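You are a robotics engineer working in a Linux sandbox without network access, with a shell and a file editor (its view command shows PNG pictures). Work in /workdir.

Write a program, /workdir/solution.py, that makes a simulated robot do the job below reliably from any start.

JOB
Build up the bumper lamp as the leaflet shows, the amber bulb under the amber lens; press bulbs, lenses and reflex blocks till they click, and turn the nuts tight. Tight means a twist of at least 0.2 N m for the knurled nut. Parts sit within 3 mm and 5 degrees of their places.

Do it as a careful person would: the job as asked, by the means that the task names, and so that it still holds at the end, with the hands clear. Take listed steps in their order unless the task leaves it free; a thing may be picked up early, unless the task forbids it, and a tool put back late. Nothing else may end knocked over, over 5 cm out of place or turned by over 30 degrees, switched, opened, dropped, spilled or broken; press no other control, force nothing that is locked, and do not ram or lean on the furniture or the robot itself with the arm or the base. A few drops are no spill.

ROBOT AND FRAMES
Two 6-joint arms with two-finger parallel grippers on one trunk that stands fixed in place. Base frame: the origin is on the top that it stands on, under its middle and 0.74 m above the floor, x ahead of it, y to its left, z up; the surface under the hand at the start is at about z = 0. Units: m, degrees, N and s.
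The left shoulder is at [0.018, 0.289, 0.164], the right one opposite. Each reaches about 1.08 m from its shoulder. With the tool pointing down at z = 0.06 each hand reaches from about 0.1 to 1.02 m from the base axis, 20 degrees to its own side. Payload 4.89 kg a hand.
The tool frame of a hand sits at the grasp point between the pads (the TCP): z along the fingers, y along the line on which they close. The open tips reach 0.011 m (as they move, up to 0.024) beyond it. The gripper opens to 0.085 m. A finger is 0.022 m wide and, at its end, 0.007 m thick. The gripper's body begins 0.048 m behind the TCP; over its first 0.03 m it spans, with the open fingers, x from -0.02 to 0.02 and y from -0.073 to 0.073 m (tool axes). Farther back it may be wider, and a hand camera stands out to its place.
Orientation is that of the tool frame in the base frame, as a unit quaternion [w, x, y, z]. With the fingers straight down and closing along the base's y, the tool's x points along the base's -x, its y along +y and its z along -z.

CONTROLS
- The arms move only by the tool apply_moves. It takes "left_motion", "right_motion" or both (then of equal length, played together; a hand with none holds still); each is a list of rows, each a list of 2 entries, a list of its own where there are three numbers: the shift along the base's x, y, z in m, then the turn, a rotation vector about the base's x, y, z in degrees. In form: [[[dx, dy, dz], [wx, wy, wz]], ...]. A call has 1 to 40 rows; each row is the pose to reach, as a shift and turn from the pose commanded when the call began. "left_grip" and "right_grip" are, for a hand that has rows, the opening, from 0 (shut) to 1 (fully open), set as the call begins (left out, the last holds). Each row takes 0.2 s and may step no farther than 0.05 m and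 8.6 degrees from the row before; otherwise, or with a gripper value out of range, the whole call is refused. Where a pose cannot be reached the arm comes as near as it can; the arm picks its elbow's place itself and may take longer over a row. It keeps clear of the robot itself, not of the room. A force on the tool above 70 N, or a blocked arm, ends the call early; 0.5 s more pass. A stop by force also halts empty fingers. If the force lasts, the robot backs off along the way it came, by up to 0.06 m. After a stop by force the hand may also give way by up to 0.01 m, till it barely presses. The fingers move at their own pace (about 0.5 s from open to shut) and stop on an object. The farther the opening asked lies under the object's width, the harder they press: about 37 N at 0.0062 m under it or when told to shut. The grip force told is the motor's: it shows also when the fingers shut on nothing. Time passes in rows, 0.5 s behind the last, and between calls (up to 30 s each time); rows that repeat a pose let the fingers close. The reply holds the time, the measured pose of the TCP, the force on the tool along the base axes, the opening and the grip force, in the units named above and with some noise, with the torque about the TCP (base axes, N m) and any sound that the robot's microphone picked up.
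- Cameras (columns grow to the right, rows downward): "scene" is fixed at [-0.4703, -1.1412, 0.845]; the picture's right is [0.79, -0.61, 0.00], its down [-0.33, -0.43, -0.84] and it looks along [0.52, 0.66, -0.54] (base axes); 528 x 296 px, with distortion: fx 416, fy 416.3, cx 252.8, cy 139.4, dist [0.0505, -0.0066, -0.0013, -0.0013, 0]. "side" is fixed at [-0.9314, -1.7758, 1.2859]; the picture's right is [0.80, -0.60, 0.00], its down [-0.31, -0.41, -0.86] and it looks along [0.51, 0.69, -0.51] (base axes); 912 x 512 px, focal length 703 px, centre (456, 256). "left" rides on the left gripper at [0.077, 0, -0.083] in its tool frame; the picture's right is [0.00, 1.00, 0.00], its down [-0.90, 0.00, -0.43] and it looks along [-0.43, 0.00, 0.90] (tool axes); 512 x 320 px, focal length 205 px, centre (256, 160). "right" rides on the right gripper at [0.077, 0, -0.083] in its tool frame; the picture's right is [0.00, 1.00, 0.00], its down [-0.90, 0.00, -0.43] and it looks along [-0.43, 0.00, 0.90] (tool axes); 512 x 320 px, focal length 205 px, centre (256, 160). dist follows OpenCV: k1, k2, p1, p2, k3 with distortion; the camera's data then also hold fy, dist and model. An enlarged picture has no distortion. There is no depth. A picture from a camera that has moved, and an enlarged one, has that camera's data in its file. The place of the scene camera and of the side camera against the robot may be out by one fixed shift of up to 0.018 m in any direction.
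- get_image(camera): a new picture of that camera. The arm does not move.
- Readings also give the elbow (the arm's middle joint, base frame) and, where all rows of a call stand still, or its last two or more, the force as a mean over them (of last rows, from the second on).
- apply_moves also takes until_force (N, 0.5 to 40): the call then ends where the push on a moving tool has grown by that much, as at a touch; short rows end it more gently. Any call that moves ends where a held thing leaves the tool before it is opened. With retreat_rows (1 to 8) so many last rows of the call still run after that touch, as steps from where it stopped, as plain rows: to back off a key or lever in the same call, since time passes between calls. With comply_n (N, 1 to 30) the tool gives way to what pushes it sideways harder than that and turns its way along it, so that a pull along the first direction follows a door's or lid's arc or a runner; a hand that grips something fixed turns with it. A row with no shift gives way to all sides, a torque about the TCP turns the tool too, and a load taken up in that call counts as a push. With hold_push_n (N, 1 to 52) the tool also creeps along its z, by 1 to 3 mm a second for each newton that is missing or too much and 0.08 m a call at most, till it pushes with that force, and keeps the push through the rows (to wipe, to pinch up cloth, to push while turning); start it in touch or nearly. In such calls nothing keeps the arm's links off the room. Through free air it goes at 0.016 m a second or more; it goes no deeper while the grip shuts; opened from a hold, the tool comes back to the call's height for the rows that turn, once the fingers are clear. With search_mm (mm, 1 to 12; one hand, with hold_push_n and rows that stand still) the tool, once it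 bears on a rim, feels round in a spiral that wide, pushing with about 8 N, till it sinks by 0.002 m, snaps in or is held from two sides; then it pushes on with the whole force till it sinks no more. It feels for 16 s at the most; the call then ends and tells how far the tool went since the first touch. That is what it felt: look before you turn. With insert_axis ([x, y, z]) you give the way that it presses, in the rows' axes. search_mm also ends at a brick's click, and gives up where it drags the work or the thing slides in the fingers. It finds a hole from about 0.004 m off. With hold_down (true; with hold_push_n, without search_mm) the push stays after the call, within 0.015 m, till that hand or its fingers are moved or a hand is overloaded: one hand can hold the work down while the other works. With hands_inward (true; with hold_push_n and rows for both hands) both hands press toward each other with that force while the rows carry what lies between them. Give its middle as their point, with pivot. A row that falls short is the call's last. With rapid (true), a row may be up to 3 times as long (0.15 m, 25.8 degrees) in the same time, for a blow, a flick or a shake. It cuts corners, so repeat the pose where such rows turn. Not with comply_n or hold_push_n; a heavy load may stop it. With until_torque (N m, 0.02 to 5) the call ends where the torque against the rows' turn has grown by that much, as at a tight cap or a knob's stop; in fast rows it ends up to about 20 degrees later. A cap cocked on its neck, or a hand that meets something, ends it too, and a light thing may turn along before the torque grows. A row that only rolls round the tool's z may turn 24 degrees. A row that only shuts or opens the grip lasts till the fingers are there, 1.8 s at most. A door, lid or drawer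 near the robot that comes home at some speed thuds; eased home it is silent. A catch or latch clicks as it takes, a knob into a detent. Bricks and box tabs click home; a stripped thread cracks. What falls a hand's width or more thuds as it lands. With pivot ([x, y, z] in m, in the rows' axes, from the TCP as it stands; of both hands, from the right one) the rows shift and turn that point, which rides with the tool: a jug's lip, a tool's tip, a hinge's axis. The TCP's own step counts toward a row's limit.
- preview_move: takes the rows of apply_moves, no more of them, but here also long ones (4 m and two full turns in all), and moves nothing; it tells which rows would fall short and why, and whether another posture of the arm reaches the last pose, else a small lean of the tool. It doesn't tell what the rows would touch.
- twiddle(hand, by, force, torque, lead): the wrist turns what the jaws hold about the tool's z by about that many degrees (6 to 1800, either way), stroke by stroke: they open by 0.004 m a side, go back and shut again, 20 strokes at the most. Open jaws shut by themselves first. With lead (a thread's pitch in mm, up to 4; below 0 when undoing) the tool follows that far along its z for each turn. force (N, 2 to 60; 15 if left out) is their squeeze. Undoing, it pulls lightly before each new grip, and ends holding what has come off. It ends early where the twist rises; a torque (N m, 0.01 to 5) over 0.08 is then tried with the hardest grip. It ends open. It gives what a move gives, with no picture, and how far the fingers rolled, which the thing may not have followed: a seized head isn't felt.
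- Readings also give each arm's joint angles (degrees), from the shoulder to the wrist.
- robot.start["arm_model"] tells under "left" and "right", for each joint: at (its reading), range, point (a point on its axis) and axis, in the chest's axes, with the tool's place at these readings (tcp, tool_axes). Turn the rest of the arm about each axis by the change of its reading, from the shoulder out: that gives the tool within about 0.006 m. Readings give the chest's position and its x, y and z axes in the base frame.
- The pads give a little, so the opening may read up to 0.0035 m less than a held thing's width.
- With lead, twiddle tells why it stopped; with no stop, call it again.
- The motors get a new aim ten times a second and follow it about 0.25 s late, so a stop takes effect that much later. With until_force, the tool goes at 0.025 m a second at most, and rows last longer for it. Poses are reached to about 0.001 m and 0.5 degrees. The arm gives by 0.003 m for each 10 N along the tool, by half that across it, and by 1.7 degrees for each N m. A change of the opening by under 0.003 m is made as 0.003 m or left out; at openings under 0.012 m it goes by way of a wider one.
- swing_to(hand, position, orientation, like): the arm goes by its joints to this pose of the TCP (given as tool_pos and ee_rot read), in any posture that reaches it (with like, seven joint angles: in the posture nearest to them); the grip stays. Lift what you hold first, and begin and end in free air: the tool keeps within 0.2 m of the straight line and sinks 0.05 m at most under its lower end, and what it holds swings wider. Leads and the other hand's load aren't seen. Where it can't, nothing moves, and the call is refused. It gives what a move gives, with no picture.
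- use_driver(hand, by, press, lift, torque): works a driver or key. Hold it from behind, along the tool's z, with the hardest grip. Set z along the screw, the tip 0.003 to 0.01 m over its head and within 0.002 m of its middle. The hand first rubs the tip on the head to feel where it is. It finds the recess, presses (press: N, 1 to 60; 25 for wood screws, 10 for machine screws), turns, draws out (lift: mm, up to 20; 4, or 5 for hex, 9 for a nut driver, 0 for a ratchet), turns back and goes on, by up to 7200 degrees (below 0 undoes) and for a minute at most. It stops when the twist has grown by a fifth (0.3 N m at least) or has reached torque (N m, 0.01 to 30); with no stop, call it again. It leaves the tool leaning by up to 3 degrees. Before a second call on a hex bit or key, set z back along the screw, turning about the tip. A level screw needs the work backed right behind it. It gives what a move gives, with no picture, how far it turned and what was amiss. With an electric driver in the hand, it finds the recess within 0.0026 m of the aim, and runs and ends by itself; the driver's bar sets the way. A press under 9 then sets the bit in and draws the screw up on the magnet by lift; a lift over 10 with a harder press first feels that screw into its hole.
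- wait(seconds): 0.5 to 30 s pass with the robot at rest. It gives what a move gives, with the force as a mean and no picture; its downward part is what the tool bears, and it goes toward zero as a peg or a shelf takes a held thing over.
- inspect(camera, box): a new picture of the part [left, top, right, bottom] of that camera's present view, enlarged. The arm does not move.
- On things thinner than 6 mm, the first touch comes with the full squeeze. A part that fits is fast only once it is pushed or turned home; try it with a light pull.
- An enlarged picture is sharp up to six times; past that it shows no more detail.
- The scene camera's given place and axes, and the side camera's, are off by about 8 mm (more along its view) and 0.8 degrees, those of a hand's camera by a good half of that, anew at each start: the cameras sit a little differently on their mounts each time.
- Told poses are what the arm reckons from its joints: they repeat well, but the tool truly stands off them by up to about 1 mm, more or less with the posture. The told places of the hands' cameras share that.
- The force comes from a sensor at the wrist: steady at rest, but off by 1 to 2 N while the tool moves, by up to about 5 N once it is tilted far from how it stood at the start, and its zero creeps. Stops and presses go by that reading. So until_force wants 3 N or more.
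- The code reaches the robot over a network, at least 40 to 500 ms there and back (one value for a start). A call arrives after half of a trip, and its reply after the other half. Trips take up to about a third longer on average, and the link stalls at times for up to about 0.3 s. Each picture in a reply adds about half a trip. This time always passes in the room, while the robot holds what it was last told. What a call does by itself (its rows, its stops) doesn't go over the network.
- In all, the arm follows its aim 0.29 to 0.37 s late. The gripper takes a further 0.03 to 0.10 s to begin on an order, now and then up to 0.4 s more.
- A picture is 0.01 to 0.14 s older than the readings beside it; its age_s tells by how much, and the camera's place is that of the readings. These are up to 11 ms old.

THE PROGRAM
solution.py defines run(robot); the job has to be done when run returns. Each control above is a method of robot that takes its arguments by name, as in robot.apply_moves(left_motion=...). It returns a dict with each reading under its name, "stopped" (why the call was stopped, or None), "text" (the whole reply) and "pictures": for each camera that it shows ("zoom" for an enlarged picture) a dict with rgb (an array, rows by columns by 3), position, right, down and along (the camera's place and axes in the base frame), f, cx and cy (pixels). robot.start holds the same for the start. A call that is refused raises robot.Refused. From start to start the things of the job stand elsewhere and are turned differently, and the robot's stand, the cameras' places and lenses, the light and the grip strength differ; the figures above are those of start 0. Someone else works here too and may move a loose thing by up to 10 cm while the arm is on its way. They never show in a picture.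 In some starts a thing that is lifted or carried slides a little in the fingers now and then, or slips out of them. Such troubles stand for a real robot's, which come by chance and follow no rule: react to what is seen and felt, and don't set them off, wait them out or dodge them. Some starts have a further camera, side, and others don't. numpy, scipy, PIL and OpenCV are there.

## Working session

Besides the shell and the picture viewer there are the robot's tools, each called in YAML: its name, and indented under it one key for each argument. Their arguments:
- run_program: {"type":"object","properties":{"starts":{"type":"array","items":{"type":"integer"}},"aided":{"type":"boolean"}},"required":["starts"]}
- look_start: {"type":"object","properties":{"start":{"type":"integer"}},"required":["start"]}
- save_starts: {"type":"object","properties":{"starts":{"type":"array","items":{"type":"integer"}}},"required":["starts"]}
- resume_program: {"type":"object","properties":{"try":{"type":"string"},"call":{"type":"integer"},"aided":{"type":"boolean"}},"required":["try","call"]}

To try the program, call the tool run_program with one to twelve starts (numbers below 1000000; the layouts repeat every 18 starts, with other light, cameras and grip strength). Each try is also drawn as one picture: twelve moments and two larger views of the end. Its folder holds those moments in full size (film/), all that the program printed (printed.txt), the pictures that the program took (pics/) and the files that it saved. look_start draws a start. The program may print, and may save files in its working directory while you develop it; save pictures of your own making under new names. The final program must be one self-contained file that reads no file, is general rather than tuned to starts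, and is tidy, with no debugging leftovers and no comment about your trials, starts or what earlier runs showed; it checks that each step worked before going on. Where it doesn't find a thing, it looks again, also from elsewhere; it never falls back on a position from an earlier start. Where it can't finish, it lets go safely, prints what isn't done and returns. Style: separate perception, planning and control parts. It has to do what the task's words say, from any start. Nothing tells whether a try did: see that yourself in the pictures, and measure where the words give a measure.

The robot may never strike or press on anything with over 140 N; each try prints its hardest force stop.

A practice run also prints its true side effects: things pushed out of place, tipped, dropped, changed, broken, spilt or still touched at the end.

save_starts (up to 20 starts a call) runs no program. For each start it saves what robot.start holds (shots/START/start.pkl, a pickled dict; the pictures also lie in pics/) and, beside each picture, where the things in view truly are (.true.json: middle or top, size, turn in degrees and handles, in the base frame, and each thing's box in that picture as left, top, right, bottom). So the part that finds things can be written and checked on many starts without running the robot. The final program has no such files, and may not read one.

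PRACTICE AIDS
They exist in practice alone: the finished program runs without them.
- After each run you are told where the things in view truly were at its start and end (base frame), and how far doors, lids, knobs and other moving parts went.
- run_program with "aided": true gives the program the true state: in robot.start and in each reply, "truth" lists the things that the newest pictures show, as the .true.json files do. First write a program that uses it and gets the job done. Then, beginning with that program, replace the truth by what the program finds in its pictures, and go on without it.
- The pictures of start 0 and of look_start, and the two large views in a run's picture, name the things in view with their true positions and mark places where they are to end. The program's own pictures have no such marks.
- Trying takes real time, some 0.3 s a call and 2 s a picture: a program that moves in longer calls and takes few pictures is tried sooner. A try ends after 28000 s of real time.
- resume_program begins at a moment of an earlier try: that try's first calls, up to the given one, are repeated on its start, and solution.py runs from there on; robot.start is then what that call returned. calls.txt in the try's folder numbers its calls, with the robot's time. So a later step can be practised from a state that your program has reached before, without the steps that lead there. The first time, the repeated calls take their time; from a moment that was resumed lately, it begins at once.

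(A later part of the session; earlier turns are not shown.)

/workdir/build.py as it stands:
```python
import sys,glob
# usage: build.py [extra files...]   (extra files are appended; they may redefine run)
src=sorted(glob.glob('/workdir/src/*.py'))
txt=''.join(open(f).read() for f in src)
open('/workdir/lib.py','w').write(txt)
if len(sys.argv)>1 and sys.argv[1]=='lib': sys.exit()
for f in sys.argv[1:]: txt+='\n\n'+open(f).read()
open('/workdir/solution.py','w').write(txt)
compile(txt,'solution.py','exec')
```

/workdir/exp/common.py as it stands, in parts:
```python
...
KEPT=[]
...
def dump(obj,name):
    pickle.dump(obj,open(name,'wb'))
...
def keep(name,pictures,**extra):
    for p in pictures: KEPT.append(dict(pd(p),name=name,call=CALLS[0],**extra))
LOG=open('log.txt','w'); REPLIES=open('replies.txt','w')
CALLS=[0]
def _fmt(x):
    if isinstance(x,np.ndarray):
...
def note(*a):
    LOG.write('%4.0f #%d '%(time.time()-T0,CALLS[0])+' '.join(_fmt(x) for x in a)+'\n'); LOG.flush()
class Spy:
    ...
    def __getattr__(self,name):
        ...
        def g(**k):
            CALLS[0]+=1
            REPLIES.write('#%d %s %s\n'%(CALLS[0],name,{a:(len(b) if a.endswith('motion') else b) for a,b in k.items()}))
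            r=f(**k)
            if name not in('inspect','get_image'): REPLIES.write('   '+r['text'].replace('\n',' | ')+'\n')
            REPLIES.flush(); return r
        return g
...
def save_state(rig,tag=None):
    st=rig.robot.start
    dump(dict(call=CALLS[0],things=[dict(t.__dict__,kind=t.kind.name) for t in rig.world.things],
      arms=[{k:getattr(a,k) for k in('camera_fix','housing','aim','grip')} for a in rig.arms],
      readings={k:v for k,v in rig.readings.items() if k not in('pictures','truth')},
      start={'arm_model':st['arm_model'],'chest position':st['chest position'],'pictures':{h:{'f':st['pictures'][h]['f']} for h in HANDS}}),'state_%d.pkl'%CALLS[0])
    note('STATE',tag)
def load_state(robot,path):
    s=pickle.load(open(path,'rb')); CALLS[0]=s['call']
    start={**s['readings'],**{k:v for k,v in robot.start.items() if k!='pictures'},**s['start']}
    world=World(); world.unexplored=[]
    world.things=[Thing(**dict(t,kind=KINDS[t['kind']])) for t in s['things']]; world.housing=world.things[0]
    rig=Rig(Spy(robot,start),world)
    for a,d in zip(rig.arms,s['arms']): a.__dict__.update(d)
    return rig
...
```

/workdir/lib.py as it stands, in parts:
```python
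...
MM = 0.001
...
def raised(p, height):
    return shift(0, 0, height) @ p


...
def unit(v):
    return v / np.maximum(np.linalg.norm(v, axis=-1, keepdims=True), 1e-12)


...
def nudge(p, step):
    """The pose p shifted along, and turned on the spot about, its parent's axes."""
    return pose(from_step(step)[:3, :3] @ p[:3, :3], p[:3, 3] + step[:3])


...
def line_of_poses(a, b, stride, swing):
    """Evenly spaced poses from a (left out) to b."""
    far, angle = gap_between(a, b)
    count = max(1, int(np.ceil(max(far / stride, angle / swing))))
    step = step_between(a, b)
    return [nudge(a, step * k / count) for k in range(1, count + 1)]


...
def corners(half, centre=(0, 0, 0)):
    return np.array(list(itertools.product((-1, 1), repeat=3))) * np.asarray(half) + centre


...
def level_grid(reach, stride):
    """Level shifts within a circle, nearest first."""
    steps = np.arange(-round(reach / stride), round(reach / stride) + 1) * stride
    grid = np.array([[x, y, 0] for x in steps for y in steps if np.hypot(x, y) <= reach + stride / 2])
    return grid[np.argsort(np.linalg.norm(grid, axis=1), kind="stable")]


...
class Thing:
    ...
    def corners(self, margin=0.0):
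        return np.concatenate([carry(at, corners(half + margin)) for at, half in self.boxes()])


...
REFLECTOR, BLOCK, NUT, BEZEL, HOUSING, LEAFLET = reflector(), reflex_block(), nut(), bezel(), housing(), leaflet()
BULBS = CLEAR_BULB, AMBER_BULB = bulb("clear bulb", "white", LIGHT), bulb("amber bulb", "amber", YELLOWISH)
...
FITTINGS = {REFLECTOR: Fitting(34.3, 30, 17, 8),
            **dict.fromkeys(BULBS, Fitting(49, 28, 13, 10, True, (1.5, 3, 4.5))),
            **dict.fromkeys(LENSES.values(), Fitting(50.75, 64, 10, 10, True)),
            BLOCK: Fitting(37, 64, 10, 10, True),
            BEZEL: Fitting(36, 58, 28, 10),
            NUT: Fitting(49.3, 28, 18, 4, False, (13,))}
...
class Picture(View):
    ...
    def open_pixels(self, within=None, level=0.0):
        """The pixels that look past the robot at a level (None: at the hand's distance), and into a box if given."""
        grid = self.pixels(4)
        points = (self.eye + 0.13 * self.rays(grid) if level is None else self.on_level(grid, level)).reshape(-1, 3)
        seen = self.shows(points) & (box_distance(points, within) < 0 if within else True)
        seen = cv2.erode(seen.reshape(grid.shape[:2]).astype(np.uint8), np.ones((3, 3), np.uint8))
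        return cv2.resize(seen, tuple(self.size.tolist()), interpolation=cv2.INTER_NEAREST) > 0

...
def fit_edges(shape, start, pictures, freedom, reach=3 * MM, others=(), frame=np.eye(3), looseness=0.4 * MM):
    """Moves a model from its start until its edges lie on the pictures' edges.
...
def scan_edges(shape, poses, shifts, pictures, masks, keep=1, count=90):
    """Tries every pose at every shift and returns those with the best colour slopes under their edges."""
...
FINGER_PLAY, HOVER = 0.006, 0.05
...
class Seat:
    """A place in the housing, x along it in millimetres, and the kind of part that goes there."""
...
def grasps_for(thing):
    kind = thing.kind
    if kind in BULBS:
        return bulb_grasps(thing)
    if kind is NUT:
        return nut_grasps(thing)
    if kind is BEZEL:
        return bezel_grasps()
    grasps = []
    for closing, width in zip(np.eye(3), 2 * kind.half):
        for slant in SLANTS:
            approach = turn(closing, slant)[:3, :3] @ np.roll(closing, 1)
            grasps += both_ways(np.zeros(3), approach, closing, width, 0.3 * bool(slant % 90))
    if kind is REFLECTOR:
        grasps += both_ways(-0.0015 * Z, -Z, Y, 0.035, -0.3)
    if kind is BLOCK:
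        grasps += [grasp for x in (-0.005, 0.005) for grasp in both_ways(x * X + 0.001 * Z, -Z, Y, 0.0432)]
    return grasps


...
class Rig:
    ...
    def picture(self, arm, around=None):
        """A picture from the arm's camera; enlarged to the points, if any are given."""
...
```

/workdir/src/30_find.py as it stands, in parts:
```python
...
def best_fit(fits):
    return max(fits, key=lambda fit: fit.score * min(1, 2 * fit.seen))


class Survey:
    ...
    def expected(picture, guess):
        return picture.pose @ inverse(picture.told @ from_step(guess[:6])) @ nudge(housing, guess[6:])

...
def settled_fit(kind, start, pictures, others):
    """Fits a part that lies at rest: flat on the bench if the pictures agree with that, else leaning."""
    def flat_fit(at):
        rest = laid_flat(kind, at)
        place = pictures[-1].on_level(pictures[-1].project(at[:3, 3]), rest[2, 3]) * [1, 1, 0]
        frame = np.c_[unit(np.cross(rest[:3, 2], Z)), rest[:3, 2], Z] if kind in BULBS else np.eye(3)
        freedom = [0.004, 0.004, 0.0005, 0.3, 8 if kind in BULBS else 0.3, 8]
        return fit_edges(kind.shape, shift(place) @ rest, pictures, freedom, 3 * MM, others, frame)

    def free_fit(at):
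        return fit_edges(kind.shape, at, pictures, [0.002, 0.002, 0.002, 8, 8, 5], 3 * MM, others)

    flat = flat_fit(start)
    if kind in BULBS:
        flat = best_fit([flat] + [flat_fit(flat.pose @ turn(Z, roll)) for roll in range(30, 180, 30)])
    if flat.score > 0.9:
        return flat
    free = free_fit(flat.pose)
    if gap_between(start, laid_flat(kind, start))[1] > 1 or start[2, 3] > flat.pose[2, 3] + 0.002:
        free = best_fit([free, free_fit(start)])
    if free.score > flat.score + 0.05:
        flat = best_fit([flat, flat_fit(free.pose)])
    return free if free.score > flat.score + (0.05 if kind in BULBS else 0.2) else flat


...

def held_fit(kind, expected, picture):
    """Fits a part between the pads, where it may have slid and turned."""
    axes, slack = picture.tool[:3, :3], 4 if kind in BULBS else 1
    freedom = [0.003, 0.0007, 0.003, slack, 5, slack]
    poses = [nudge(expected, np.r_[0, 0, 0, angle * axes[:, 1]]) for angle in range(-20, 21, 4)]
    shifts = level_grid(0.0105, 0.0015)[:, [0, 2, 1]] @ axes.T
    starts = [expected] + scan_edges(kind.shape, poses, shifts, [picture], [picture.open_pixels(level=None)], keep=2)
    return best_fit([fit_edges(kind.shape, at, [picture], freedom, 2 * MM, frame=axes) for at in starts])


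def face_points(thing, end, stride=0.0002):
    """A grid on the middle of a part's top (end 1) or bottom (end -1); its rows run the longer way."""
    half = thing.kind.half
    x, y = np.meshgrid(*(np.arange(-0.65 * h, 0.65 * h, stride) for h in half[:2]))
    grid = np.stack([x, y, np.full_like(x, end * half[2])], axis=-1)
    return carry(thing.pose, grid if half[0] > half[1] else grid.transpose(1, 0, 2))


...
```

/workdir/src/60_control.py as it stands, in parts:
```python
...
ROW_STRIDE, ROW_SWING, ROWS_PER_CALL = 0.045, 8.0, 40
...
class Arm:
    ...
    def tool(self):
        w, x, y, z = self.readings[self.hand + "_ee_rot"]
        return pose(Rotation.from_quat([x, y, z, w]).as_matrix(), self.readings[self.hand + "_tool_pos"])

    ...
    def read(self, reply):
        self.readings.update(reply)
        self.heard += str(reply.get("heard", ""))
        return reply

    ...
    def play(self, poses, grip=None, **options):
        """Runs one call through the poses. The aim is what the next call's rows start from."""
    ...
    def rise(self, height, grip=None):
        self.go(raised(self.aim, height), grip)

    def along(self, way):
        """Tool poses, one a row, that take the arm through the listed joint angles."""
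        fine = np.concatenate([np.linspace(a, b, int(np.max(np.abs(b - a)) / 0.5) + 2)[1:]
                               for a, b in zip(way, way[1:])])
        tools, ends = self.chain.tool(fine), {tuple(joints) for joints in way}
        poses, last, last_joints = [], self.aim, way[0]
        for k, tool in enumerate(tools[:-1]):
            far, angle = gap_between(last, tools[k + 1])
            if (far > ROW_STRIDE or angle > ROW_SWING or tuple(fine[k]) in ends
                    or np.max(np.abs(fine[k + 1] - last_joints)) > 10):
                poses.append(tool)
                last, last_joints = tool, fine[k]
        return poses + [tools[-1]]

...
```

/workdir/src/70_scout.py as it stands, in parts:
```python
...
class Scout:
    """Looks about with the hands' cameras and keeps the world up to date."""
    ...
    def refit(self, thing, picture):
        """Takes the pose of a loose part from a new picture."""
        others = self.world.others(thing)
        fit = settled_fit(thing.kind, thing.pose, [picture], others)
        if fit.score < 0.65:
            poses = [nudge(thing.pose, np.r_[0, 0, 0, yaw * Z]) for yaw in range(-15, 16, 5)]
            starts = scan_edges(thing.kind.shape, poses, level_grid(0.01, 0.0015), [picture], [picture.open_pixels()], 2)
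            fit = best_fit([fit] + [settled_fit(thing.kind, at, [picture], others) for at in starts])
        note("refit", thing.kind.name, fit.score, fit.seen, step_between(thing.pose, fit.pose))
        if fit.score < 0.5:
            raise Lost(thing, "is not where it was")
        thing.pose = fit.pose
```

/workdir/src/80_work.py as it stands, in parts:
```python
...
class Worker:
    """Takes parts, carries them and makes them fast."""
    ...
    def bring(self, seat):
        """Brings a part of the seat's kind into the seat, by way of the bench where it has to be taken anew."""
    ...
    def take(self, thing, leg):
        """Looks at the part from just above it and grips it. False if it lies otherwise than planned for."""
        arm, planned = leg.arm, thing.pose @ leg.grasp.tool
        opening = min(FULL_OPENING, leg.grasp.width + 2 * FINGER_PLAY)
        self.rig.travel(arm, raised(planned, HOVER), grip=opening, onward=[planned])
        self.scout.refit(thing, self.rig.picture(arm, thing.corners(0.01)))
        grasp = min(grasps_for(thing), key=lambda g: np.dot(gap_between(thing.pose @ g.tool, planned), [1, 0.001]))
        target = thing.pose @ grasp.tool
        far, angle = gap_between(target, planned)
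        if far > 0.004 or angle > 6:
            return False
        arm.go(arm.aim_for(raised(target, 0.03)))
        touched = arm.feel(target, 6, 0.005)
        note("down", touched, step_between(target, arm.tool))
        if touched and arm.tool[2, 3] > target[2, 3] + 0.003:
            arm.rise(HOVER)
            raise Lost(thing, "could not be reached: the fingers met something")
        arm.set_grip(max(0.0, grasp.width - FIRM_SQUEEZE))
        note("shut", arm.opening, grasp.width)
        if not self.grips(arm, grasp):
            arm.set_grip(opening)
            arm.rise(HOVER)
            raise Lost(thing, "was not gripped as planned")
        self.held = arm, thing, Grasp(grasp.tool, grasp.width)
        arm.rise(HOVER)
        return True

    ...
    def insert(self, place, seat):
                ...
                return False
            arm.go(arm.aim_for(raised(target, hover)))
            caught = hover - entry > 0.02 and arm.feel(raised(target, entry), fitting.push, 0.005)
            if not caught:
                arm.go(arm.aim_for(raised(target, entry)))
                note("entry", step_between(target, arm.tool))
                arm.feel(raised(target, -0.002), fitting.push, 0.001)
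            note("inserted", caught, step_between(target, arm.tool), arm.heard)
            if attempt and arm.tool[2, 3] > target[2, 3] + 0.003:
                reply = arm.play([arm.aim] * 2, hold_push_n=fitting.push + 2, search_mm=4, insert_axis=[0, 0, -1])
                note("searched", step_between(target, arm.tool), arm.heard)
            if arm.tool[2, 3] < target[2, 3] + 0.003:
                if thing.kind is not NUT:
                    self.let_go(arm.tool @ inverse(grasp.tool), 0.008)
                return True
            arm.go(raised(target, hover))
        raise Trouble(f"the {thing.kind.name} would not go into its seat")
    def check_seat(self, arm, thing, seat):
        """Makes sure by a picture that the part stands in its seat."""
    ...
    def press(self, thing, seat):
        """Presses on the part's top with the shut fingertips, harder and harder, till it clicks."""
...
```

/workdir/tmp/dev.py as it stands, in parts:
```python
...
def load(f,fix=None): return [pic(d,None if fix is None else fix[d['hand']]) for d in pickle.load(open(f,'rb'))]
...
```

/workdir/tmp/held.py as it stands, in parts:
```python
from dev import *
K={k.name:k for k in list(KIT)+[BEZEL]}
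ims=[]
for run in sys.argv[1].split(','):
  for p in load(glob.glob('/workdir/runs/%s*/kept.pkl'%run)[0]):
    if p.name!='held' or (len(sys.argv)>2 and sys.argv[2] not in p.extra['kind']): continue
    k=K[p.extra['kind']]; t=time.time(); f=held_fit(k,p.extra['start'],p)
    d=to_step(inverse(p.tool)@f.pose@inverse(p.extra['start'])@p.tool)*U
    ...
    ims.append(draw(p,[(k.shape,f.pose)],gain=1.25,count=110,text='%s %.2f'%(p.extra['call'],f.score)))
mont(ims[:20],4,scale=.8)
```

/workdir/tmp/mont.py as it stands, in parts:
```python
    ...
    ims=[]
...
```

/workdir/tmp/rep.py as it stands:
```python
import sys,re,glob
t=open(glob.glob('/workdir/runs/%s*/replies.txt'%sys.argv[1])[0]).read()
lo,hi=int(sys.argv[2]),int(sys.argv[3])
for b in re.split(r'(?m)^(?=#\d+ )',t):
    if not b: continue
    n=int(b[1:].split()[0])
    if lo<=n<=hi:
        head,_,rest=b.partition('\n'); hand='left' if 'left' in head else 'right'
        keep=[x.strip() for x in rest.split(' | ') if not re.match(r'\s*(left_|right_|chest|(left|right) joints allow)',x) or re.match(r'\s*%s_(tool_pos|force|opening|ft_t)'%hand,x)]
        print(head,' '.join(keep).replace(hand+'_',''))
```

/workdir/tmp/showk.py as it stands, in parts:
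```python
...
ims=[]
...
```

```bash
cd /workdir && python3 - <<'E'
p='src/30_find.py'; s=open(p).read()
a=s.index("def held_fit("); b=s.index("def face_points(")
s=s[:a]+'''def held_fit(kind, expected, picture):
    """Fits a part between the pads, where it may have slid; that it has also turned needs clear proof."""
    axes, mask = picture.tool[:3, :3], picture.open_pixels(level=None)
    shifts = level_grid(0.0105, 0.0015)[:, [0, 2, 1]] @ axes.T

    def fitted(angles, give, turning):
        poses = [nudge(expected, np.r_[0, 0, 0, angle * axes[:, 1]]) for angle in angles]
        starts = [expected] + scan_edges(kind.shape, poses, shifts, [picture], [mask], keep=2)
        freedom = [0.003, 0.0007, 0.003, give, turning, give]
        return best_fit([fit_edges(kind.shape, at, [picture], freedom, 2 * MM, frame=axes) for at in starts])

    slid, turned = fitted([0], 0.15, 0.1), fitted(range(-24, 25, 4), 4 if kind in BULBS else 1, 5)
    return turned if turned.score > slid.score + 0.12 else slid


'''+s[b:]
s=s.replace('''    flat = flat_fit(start)
    if kind in BULBS:''','''    if kind is BEZEL:
        return free_fit(start)
    flat = flat_fit(start)
    if kind in BULBS:''')
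open(p,'w').write(s)
p='src/60_control.py'; s=open(p).read()
s=s.replace('''    def along(self, way):''','''    def back_off(self, height):
        """Rises out of a push, under which the tool stood off its aim."""
        self.play(line_of_poses(self.aim, raised(self.aim, height), ROW_STRIDE, ROW_SWING))
        self.aim = self.tool

    def along(self, way):''')
open(p,'w').write(s)
p='src/80_work.py'; s=open(p).read()
s=s.replace('''        arm.rise(HOVER)
        if "snap" not in arm.heard:
            raise''','''        arm.back_off(HOVER)
        if "snap" not in arm.heard:
            raise''')
s=s.replace("if attempt and arm.tool[2, 3] > target[2, 3] + 0.003:","if attempt and not caught and arm.tool[2, 3] > target[2, 3] + 0.003:")
open(p,'w').write(s)
p='src/70_scout.py'; s=open(p).read()
s=s.replace('''        note("refit", thing''','''        keep("refit", [picture], kind=thing.kind.name, at=fit.pose, start=thing.pose, known=[(t.kind.name, t.pose) for t in others])
        note("refit", thing''')
open(p,'w').write(s)
p='exp/common.py'; s=open(p).read()
s=s.replace("call=CALLS[0],**extra)","call=CALLS[0],truth=TRUTH[0],**extra)").replace("CALLS=[0]\n","CALLS=[0]; TRUTH=[None]\n")
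s=s.replace("            r=f(**k)\n","            r=f(**k)\n            if r.get('truth'): TRUTH[0]=r['truth']\n")
open(p,'w').write(s)
E
python3 build.py lib; cd tmp; python3 held.py 017 ; cat > ../exp/m4.py <<'E'
def run(robot):
    rig=load_state(robot,'/workdir/runs/017_start7/state_396.pkl'); w=rig.world; scout=Scout(rig); wk=Worker(rig,scout)
    try:
        seats=[Seat(BLOCK,109),Seat(BEZEL,0),Seat(NUT,-150)]
        for seat in seats:
            t=wk.bring(seat)
            if FITTINGS[t.kind].clicks: wk.press(t,seat)
            elif t.kind is NUT:
                save_state(rig); arm=rig.working; wk.held=None
                for k in range(5):
                    r=arm.read(rig.robot.twiddle(hand=arm.hand,by=1080,force=15,torque=0.3,lead=1)); arm.aim=arm.tool
                    note(r['stopped'],arm.tool,r.keys())
                    keep('nut',[rig.picture(arm,t.corners(.02))]); note([x for x in TRUTH[0] or [] if 'nut' in str(x)])
                    if r['stopped']: break
                arm.rise(.05)
            else: wk.check_seat(rig.working,t,seat)
            t.fitted=True; save_state(rig)
    finally: dump(KEPT,'kept.pkl')
E
cd ..; python3 build.py exp/common.py exp/m4.py; sed -n 394,398p runs/017_start7/calls.txt
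```

```text
017 225 amber bulb 0.87 0.59 [-0.8  1.4  2.   1.6  1.4  0.5] old [-2.4 -0.9 -0.6  1.8 -3.5 -3.4] 0.27s
017 230 amber bulb 0.87 0.59 [-3.1  1.6  2.2  2.8  3.6  1.7] old [-2.4 -0.9 -0.8  2.  -2.9 -3.5] 0.23s
017 253 white lens 0.68 0.80 [ 2.7 -0.8 -2.4  0.  -0.   0. ] old [-0.5  0.3  0.5  0.1 -1.8 -0.2] 0.21s
017 268 white lens 0.42 0.78 [-1.   0.1  1.2 -0.   0.   0. ] old [-1.7  0.   0.9 -0.1 -2.8 -0.2] 0.21s
017 281 white lens 0.81 0.75 [ 3.1 -0.2 -1.4 -0.1 -0.   0. ] old [ 0.1  0.5  0.3 -0.2 -0.   0.4] 0.20s
017 305 red lens 0.87 0.76 [ 0.6  0.2  0.7  0.  -0.  -0. ] old [-0.1  1.3 -1.5 -6.8 -0.3  0.5] 0.23s
017 317 red lens 0.78 0.75 [ 1.5  0.3 -1.2 -0.  -0.   0. ] old [ 0.1  0.5  0.2 -0.3 -0.2  0. ] 0.20s
017 343 amber lens 0.94 0.79 [-0.1  0.3  0.3  0.   0.1 -0. ] old [-0.1 -0.7 -0.  -2.5  0.1  0.1] 0.24s
017 355 amber lens 0.84 0.78 [ 2.4  0.   1.6 -0.6 -1.7  0.1] old [ 0.3  0.2 -0.2 -2.6 -0.9 -0.1] 0.21s
017 382 reflex block 0.82 0.75 [-1.3  0.2  2.1  0.  -0.  -0. ] old [ 0.3 -0.3 -0.9  0.4  0.   0. ] 0.22s
017 408 reflex block 0.93 0.61 [ 0.8 -0.   0.5  0.  -0.  -0.1] old [-0.5 -9.3 -1.4 18.6 -0.1  0.1] 0.20s
017 412 reflex block 0.79 0.59 [-11.9  -0.2   0.9   0.1  12.    0. ] old [-0.2 -2.7  6.6 21.3  0.2 -0.1] 0.24s
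017 417 reflex block 0.79 0.62 [-14.1  -0.2  -3.2   0.1  24.8  -0. ] old [-0.1 -4.4  3.2 25.9  0.1  0.1] 0.23s
394 904.0 s apply_moves
395 909.0 s apply_moves
396 910.3 s apply_moves
397 920.7 s apply_moves
398 923.4 s apply_moves
```

```bash
cd /workdir && python3 - <<'E'
p='src/30_find.py'; s=open(p).read()
a=s.index("def held_fit("); b=s.index("def face_points(")
s=s[:a]+'''def held_fit(kind, expected, picture):
    """Fits a part between the pads, where it may have slid; that it has also turned needs clear proof."""
    axes, mask, roll = picture.tool[:3, :3], picture.open_pixels(level=None), 0.0
    if kind in BULBS and abs(axes[:, 1] @ expected[:3, 2]) < 0.5:
        across = unit(np.cross(axes[:, 1], expected[:3, 2]))
        axes, roll = np.c_[across, axes[:, 1], np.cross(across, axes[:, 1])], 4.0
    shifts = level_grid(0.0105, 0.0015)[:, [0, 2, 1]] @ axes.T

    def fitted(angles, give, turning):
        poses = [nudge(expected, np.r_[0, 0, 0, angle * axes[:, 1]]) for angle in angles]
        starts = [expected] + scan_edges(kind.shape, poses, shifts, [picture], [mask], keep=2)
        freedom = [0.003, 0.0007, 0.003, give, turning, give + roll]
        return best_fit([fit_edges(kind.shape, at, [picture], freedom, 2 * MM, frame=axes) for at in starts])

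    slid, turned = fitted([0], 0.3, 0.1), fitted(range(-24, 25, 4), 1, 5)
    return turned if turned.score > slid.score + 0.12 else slid


'''+s[b:]
open(p,'w').write(s)
E
python3 build.py exp/common.py exp/m4.py; cd tmp; python3 held.py 017 bulb
```

```text
017 225 amber bulb 0.73 0.59 [ 0.3  0.5  1.3  0.1  0.  -0. ] old [-1.7 -0.5 -0.5  0.7 -2.3 -1.9] 0.30s
017 230 amber bulb 0.70 0.59 [-0.2  0.2  0.6  0.3  0.   0.2] old [-0.9 -0.3 -0.5  0.2  0.3 -0.8] 0.25s
```

resume_program:
  try: "017_start7"
  call: 396
  aided: true

```text
start 7: the program ran to its end; ended at 1242 s after 71 calls; force stops 0; side effects: none; picture: runs/019_start7/film.png
truly, at the start (base frame, m): chrome reflector middle [0.32, 0.318, 0.01], turned -122.0 degrees; chrome reflector middle [0.042, 0.234, 0.01], turned -33.0 degrees; chrome reflector middle [0.139, 0.239, 0.01], turned 89.0 degrees; lamp bezel middle [0.417, -0.09, 0.015], turned 92.0 degrees; amber bulb middle [0.328, 0.114, 0.01], turned 34.0 degrees; clear bulb middle [0.242, 0.208, 0.01], turned -111.0 degrees; clear bulb middle [0.383, 0.23, 0.012], turned 139.0 degrees; amber lamp lens middle [0.231, -0.498, 0.022], turned 9.0 degrees; red lamp lens middle [0.372, -0.313, 0.022], turned 97.0 degrees; white lamp lens middle [0.021, -0.267, 0.022], turned 8.0 degrees; red reflex block middle [0.263, -0.317, 0.013], turned -108.0 degrees; red reflex block middle [0.317, -0.585, 0.013], turned -170.0 degrees; knurled nut middle [0.444, -0.491, 0.008], turned -43.0 degrees; knurled nut middle [0.264, -0.39, 0.008], turned -52.0 degrees; leaflet middle [0.575, -0.047, 0.133], turned -93.0 degrees; parts box middle [0.645, -0.57, 0.05], turned -86.0 degrees
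truly, at the end (base frame, m): chrome reflector middle [0.25, 0.014, 0.034], turned 90.0 degrees; chrome reflector middle [0.25, -0.05, 0.034], turned 90.0 degrees; chrome reflector middle [0.25, -0.114, 0.034], turned -90.0 degrees; lamp bezel middle [0.25, -0.05, 0.036], turned -90.0 degrees; amber bulb middle [0.25, 0.014, 0.049], turned -91.0 degrees; clear bulb middle [0.25, -0.114, 0.049], turned -89.0 degrees; clear bulb middle [0.25, -0.05, 0.049], turned 92.0 degrees; amber lamp lens middle [0.25, 0.014, 0.051], turned 90.0 degrees; red lamp lens middle [0.25, -0.05, 0.051], turned 90.0 degrees; white lamp lens middle [0.25, -0.114, 0.051], turned -90.0 degrees; red reflex block middle [0.25, -0.159, 0.04], turned 90.0 degrees; red reflex block middle [0.25, 0.059, 0.037], turned 90.0 degrees; knurled nut middle [0.444, -0.491, 0.008], turned -43.0 degrees; knurled nut middle [0.25, -0.2, 0.049], turned -6.0 degrees; bezel rest middle [0.37, -0.05, 0.006], turned -90.0 degrees; leaflet middle [0.575, -0.047, 0.133], turned -93.0 degrees
```

```bash
cd /workdir/tmp && cat ../runs/019_start7/log.txt | cut -c1-420; python3 showk.py 019 all
```

```text
 328 #400 refit reflex block 0.9436 1 [-1.3 -0.3 0.6 0.2 -0.2 0.1]
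 328 #400 ripple reflex block 1 0.1309
 328 #400 leg reflex block right True 1.153 [-5.0 0.0 23.2 180.0 0.0 0.0] [250.1 58.6 37.3 -0.0 0.1 -90.1]
 332 #403 refit reflex block 0.9272 1 [0.5 0.2 -0.1 -0.1 0.6 0.1]
 335 #405 down False [-0.4 -0.2 0.1 -0.1 0.0 0.2]
 336 #406 shut 0.0429 0.0432
 348 #410 in hand 0.8732 0.7667 [0.0 0.2 1.0 0.0 -0.0 -0.1]
 348 #410 housing 0.6308 0.075 [-0.3 -0.1 -0.1 -0.0 0.0 0.0]
 353 #413 entry [-0.3 -0.0 10.2 -0.0 0.5 -0.0]
 356 #414 inserted False [-0.3 0.2 3.5 -0.2 0.1 0.1] 
 358 #416 in hand 0.8764 0.7583 [-0.7 -0.1 -0.1 -0.1 -0.0 0.0]
 358 #416 housing 0.6619 0.08333 [-0.2 0.0 -0.0 -0.0 0.0 0.0]
 364 #419 entry [0.7 0.6 10.1 -0.0 -0.0 0.0]
 367 #420 inserted False [-0.1 -0.2 1.2 -0.0 -0.0 0.0] 
 375 #425 seated 0.7187 0.675 [-0.2 -0.7 -0.4 -0.2 -0.0 -0.2]
 378 #427 touch [0.3 0.2 0.9 0.3 -0.2 0.5]
 382 #428 press 25 [0.3 0.7 0.8 0.2 -0.0 0.1] 
 387 #429 press 40 [0.0 0.3 -0.3 -0.0 0.1 0.1] snap
 388 #430 STATE None
 388 #430 leg bezel right True 6.043 [35.0 0.0 16.5 180.0 0.0 0.0] [250.0 -50.4 36.1 -0.0 0.1 -90.1]
 390 #432 refit bezel 0.6073 0.7333 [-1.4 1.2 2.0 0.3 3.5 0.0]
 392 #434 down False [0.1 0.5 -0.4 0.1 0.1 -0.2]
 393 #435 shut 0.0582 0.058
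 404 #439 in hand 0.8811 0.4375 [-1.8 0.8 1.0 -0.1 -0.0 0.2]
 404 #439 housing 0.5186 0.2208 [0.1 0.0 -0.1 -0.0 -0.0 -0.0]
 408 #442 entry [-0.3 0.1 28.0 -0.0 0.1 0.0]
 417 #443 inserted False [-0.4 -0.3 0.8 -0.1 -0.6 0.0] 
 419 #446 seated 0.6988 0.3542 [0.6 -0.0 1.1 0.7 0.0 0.0]
 419 #446 STATE None
 421 #446 leg nut left True 2.199 [0.0 0.0 20.0 127.3 -127.3 -0.0] [249.8 -200.4 62.2 0.1 0.1 -0.1]
 438 #451 refit nut 0.8857 1 [-0.0 -1.1 1.4 0.1 -0.0 0.6]
 440 #453 down False [-0.4 0.2 -0.3 -0.0 -0.0 0.1]
 442 #454 shut 0.025 0.0255
 447 #457 in hand 0.3032 0.5333 [5.2 0.2 -10.3 -0.0 -0.0 0.0]
 447 #457 housing 0.7073 0.05 [-0.1 -0.0 -0.0 0.0 -0.0 -0.0]
 450 #459 entry [1.0 -0.2 4.7 0.0 0.2 -0.1]
 453 #460 inserted False [-0.7 -0.5 -1.9 0.2 -0.2 0.4] 
 453 #460 STATE None
 516 #461 None [249.9 -199.7 77.3 126.6 127.7 0.5] dict_keys(['stopped', 'text', 'time_s', 'left_tool_pos', 'left_ee_rot', 'left_force', 'left_mean force', 'left_ft_torque', 'left_opening', 'left_finger_force', 'left_joint angles', 'left_elbow', 'right_tool_pos', 'right_ee_rot', 'right_force', 'right_mean force', 'right_ft_torque', 'right_opening', 'right_finger_force', 'right_joint angles', 'right_elbow', 'chest pos
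 517 #462 ({'name': 'knurled nut', 'centre': [0.444, -0.491, 0.008], 'size': [0.026, 0.025, 0.015], 'yaw': -43.0, 'tilt': 0, 'foot_top_z': [0.0, 0.015]} {'name': 'knurled nut', 'centre': [0.25, -0.2, 0.053], 'size': [0.026, 0.025, 0.015], 'yaw': -53.0, 'tilt': 0, 'foot_top_z': [0.046, 0.061]})
 577 #463 None [249.6 -199.7 74.3 -174.2 45.0 -0.4] dict_keys(['stopped', 'text', 'time_s', 'left_tool_pos', 'left_ee_rot', 'left_force', 'left_mean force', 'left_ft_torque', 'left_opening', 'left_finger_force', 'left_joint angles', 'left_elbow', 'right_tool_pos', 'right_ee_rot', 'right_force', 'right_mean force', 'right_ft_torque', 'right_opening', 'right_finger_force', 'right_joint angles', 'right_elbow', 'chest po
 578 #464 ({'name': 'knurled nut', 'centre': [0.444, -0.491, 0.008], 'size': [0.026, 0.025, 0.015], 'yaw': -43.0, 'tilt': 0, 'foot_top_z': [0.0, 0.015]} {'name': 'knurled nut', 'centre': [0.25, -0.2, 0.05], 'size': [0.026, 0.025, 0.015], 'yaw': 7.0, 'tilt': 0, 'foot_top_z': [0.043, 0.058]})
 621 #465 the twist at the wrist rose to the torque asked for [250.0 -200.2 74.1 64.7 167.7 1.4] dict_keys(['stopped', 'text', 'time_s', 'left_tool_pos', 'left_ee_rot', 'left_force', 'left_mean force', 'left_ft_torque', 'left_opening', 'left_finger_force', 'left_joint angles', 'left_elbow', 'right_tool_pos', 'right_ee_rot', 'right_force', 'right_mean force', 'right_ft_torque', 'right_opening', 'right_finger_force', '
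 622 #466 ({'name': 'knurled nut', 'centre': [0.444, -0.491, 0.008], 'size': [0.026, 0.025, 0.015], 'yaw': -43.0, 'tilt': 0, 'foot_top_z': [0.0, 0.015]} {'name': 'knurled nut', 'centre': [0.25, -0.2, 0.049], 'size': [0.026, 0.025, 0.015], 'yaw': -6.0, 'tilt': 0, 'foot_top_z': [0.042, 0.057]})
 623 #467 STATE None
```

View /workdir/tmp/a.png

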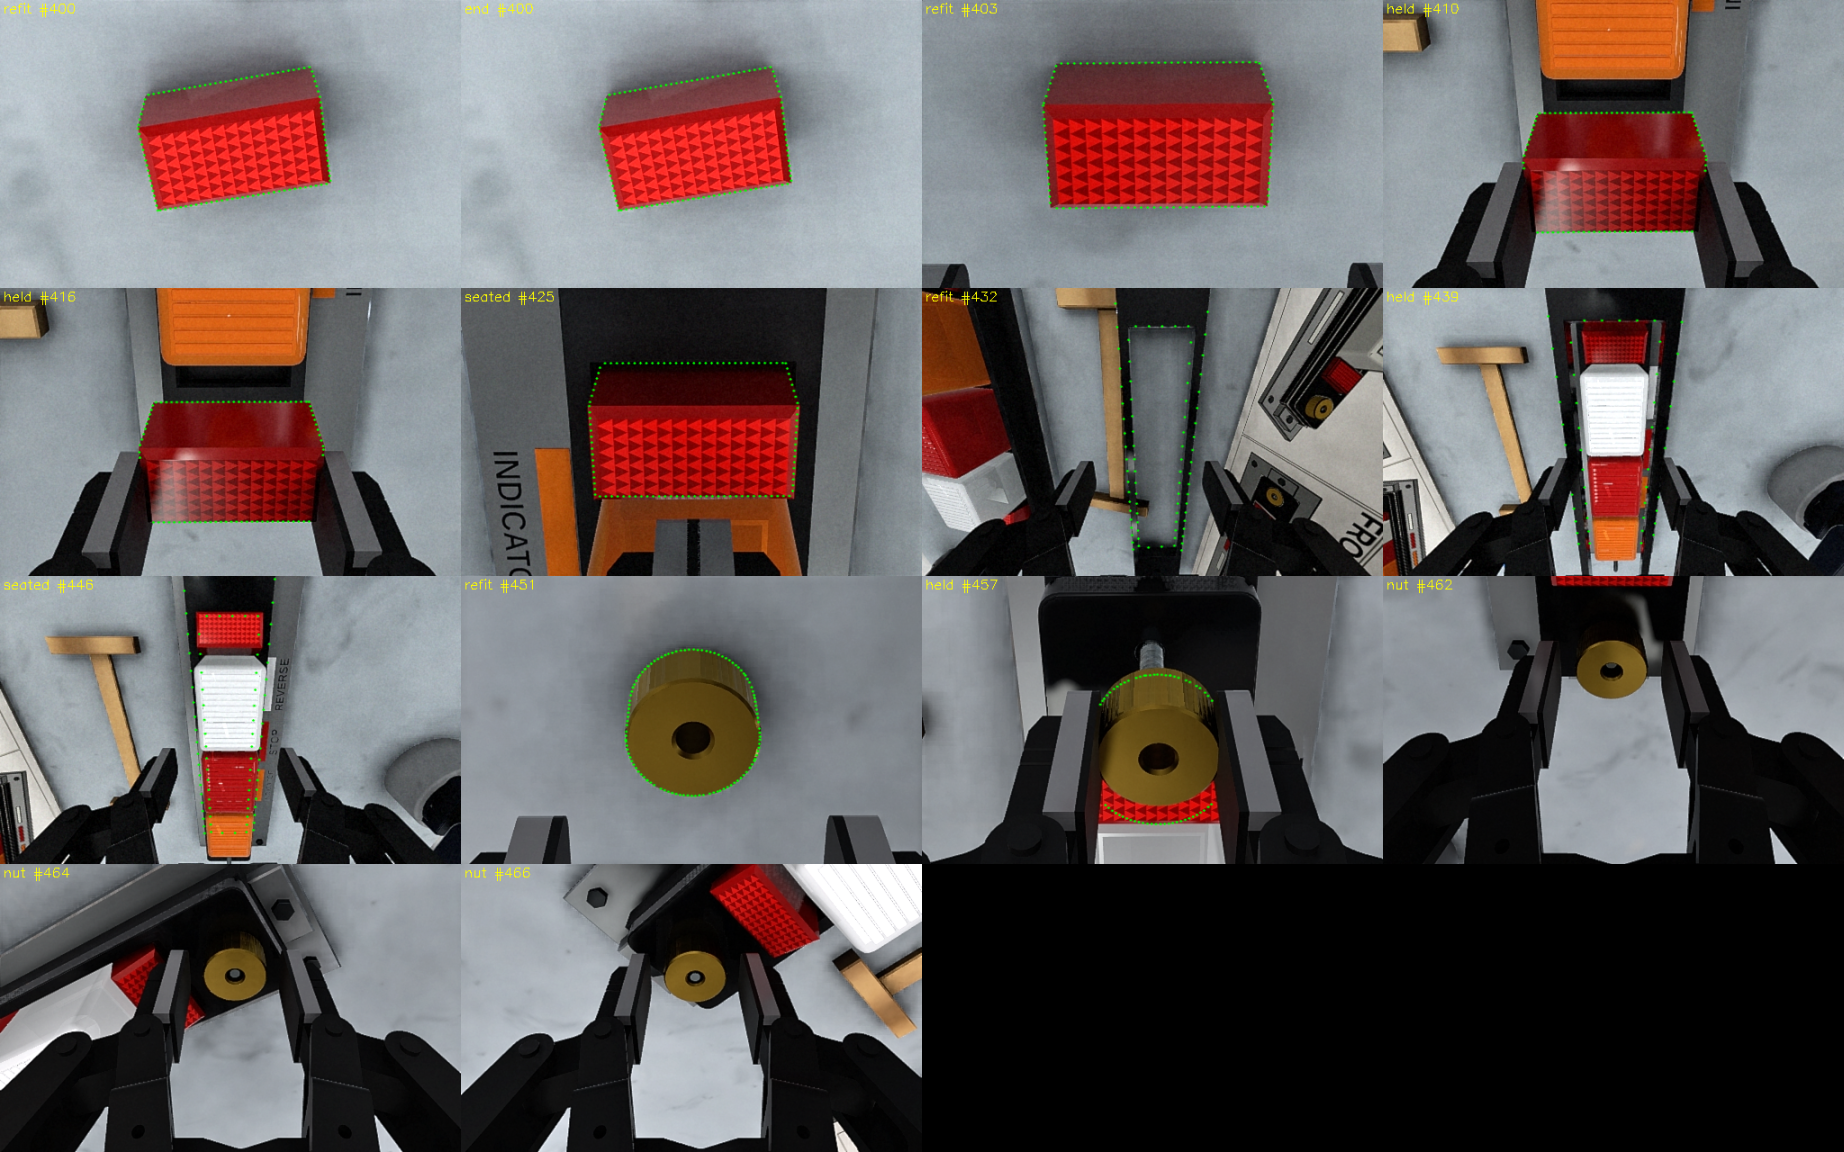

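```bash
cd /workdir/tmp && cat > t.py <<'E'
from dev import *
for p in load('/workdir/runs/019_start7/kept.pkl'):
    print(p.name,p.extra['call'],[(t['name'][-5:],t['centre'],t['yaw'],t['tilt']) for t in p.extra['truth'] if t['name'][-5:] in('block','bezel')or 'nut' in t['name'] and t['centre'][0]<.3])
E
python3 t.py; python3 rep.py 019 440 446 | cut -c1-420;  python3 rep.py 019 458 467 | cut -c1-900; grep -c heard ../runs/019_start7/replies.txt
```

```text
refit 400 [('bezel', [0.417, -0.09, 0.015], 92.0, 11), ('block', [0.25, -0.16, 0.04], 90.0, 20), ('block', [0.317, -0.585, 0.013], -170.0, 0), ('d nut', [0.264, -0.39, 0.008], -52.0, 0)]
end 400 [('bezel', [0.417, -0.09, 0.015], 92.0, 11), ('block', [0.25, -0.16, 0.04], 90.0, 20), ('block', [0.317, -0.585, 0.013], -170.0, 0), ('d nut', [0.264, -0.39, 0.008], -52.0, 0)]
refit 403 [('bezel', [0.417, -0.09, 0.015], 92.0, 11), ('block', [0.25, -0.16, 0.04], 90.0, 20), ('block', [0.317, -0.585, 0.013], -170.0, 0), ('d nut', [0.264, -0.39, 0.008], -52.0, 0)]
held 410 [('bezel', [0.417, -0.09, 0.015], 92.0, 11), ('block', [0.25, -0.16, 0.04], 90.0, 20), ('block', [0.25, 0.059, 0.101], 90.0, 0), ('d nut', [0.264, -0.39, 0.008], -52.0, 0)]
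held 416 [('bezel', [0.417, -0.09, 0.015], 92.0, 11), ('block', [0.25, -0.16, 0.04], 90.0, 20), ('block', [0.251, 0.059, 0.101], 90.0, 0), ('d nut', [0.264, -0.39, 0.008], -52.0, 0)]
seated 425 [('bezel', [0.417, -0.09, 0.015], 92.0, 11), ('block', [0.25, -0.16, 0.04], 90.0, 20), ('block', [0.25, 0.059, 0.038], 90.0, 0), ('d nut', [0.264, -0.39, 0.008], -52.0, 0)]
refit 432 [('bezel', [0.417, -0.09, 0.015], 92.0, 11), ('block', [0.25, -0.16, 0.04], 90.0, 20), ('block', [0.25, 0.059, 0.037], 90.0, 0), ('d nut', [0.264, -0.39, 0.008], -52.0, 0)]
held 439 [('bezel', [0.25, -0.048, 0.094], -90.0, 3), ('block', [0.25, -0.16, 0.04], 90.0, 20), ('block', [0.25, 0.059, 0.037], 90.0, 0), ('d nut', [0.264, -0.39, 0.008], -52.0, 0)]
seated 446 [('bezel', [0.25, -0.05, 0.036], -90.0, 0), ('block', [0.25, -0.159, 0.04], 90.0, 19), ('block', [0.25, 0.059, 0.037], 90.0, 0), ('d nut', [0.264, -0.39, 0.008], -52.0, 0)]
refit 451 [('bezel', [0.25, -0.05, 0.036], -90.0, 0), ('block', [0.25, -0.159, 0.04], 90.0, 19), ('block', [0.25, 0.059, 0.037], 90.0, 0), ('d nut', [0.264, -0.39, 0.008], -52.0, 0)]
held 457 [('bezel', [0.25, -0.05, 0.036], -90.0, 0), ('block', [0.25, -0.159, 0.04], 90.0, 19), ('block', [0.25, 0.059, 0.037], 90.0, 0), ('d nut', [0.249, -0.2, 0.077], -53.0, 0)]
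nut 462 [('bezel', [0.25, -0.05, 0.036], -90.0, 0), ('block', [0.25, -0.159, 0.04], 90.0, 19), ('block', [0.25, 0.059, 0.037], 90.0, 0), ('d nut', [0.25, -0.2, 0.053], -53.0, 0)]
nut 464 [('bezel', [0.25, -0.05, 0.036], -90.0, 0), ('block', [0.25, -0.159, 0.04], 90.0, 19), ('block', [0.25, 0.059, 0.037], 90.0, 0), ('d nut', [0.25, -0.2, 0.05], 7.0, 0)]
nut 466 [('bezel', [0.25, -0.05, 0.036], -90.0, 0), ('block', [0.25, -0.159, 0.04], 90.0, 19), ('block', [0.25, 0.059, 0.037], 90.0, 0), ('d nut', [0.25, -0.2, 0.049], -6.0, 0)]
#440 apply_moves {'right_motion': 1} time_s: 1012.3 tool_pos: [0.2501, -0.0859, 0.1111] force: [-0.1, 0.4, -1.4] ft_torque: [-0.08, 0.0, 0.02] opening: 0.0582
#441 apply_moves {'right_motion': 7, 'until_force': 10} time_s: 1014.6 tool_pos: [0.25, -0.0862, 0.0812] force: [-3.1, 0.7, 0.4] ft_torque: [-0.12, 0.05, 0.0] opening: 0.0582
#442 apply_moves {'right_motion': 1} time_s: 1015.7 tool_pos: [0.25, -0.0862, 0.0811] force: [-3.3, 0.7, 0.6] ft_torque: [-0.12, 0.02, -0.01] opening: 0.0582
#443 apply_moves {'right_motion': 31, 'until_force': 10} time_s: 1022.9 tool_pos: [0.2499, -0.0866, 0.0539] force: [-0.9, 0.3, 0.5] ft_torque: [-0.05, 0.0, 0.25] opening: 0.0582 stopped in row 31 (right hand): the force on the tool changed by as much as was asked; the commanded pose now lies on the row's line, as far along as the tool got
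#444 apply_moves {'right_motion': 1, 'right_grip': 0.7764705882352941} time_s: 1024.2 tool_pos: [0.2509, -0.0862, 0.0539] force: [0.4, 0.1, 0.3] ft_torque: [0.01, 0.05, 0.03] opening: 0.0666
#445 apply_moves {'right_motion': 2} time_s: 1025.5 tool_pos: [0.251, -0.0865, 0.1037] force: [0.7, 0.6, -0.4] ft_torque: [-0.08, 0.09, 0.01] opening: 0.0666
#446 inspect {'camera': 'right', 'box': [5, 2, 511, 318]} 
#458 apply_moves {'left_motion': 1} time_s: 1061.9 tool_pos: [0.2497, -0.1999, 0.0975] force: [-0.3, -0.3, -0.4] ft_torque: [0.03, -0.05, 0.05] opening: 0.025
#459 apply_moves {'left_motion': 1} time_s: 1063.0 tool_pos: [0.2509, -0.2006, 0.087] force: [-0.2, 0.3, -0.3] ft_torque: [-0.04, -0.05, 0.06] opening: 0.025
#460 apply_moves {'left_motion': 7, 'until_force': 4} time_s: 1065.2 tool_pos: [0.2492, -0.2009, 0.0804] force: [0.0, -0.2, 0.6] ft_torque: [0.01, -0.04, 0.04] opening: 0.025
#461 twiddle {'hand': 'left', 'by': 1080, 'force': 15, 'torque': 0.3, 'lead': 1} time_s: 1130.2 tool_pos: [0.2499, -0.1997, 0.0773] force: [0.1, -0.1, 0.3] ft_torque: [0.0, -0.01, 0.02] opening: 0.0381 fingers rolled: 1080.0 strokes: 7
#462 inspect {'camera': 'left', 'box': [131, 153, 392, 317]} 
#463 twiddle {'hand': 'left', 'by': 1080, 'force': 15, 'torque': 0.3, 'lead': 1} time_s: 1195.8 tool_pos: [0.2496, -0.1997, 0.0743] force: [0.0, -0.4, -0.1] ft_torque: [0.04, 0.0, 0.03] opening: 0.0381 fingers rolled: 1020.0 strokes: 7
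#464 inspect {'camera': 'left', 'box': [109, 135, 406, 320]} 
#465 twiddle {'hand': 'left', 'by': 1080, 'force': 15, 'torque': 0.3, 'lead': 1} time_s: 1240.6 tool_pos: [0.25, -0.2002, 0.0741] force: [-0.1, 0.0, -0.1] ft_torque: [-0.02, -0.01, 0.04] opening: 0.0381 fingers rolled: 361.0 strokes: 5 stopped: the twist at the wrist rose to the torque asked for
#466 inspect {'camera': 'left', 'box': [107, 132, 409, 320]} 
#467 apply_moves {'left_motion': 2} time_s: 1242.2 tool_pos: [0.2498, -0.2005, 0.1241] force: [-0.2, -0.4, -0.3] ft_torque: [0.06, -0.03, 0.03] opening: 0.0381
1
```

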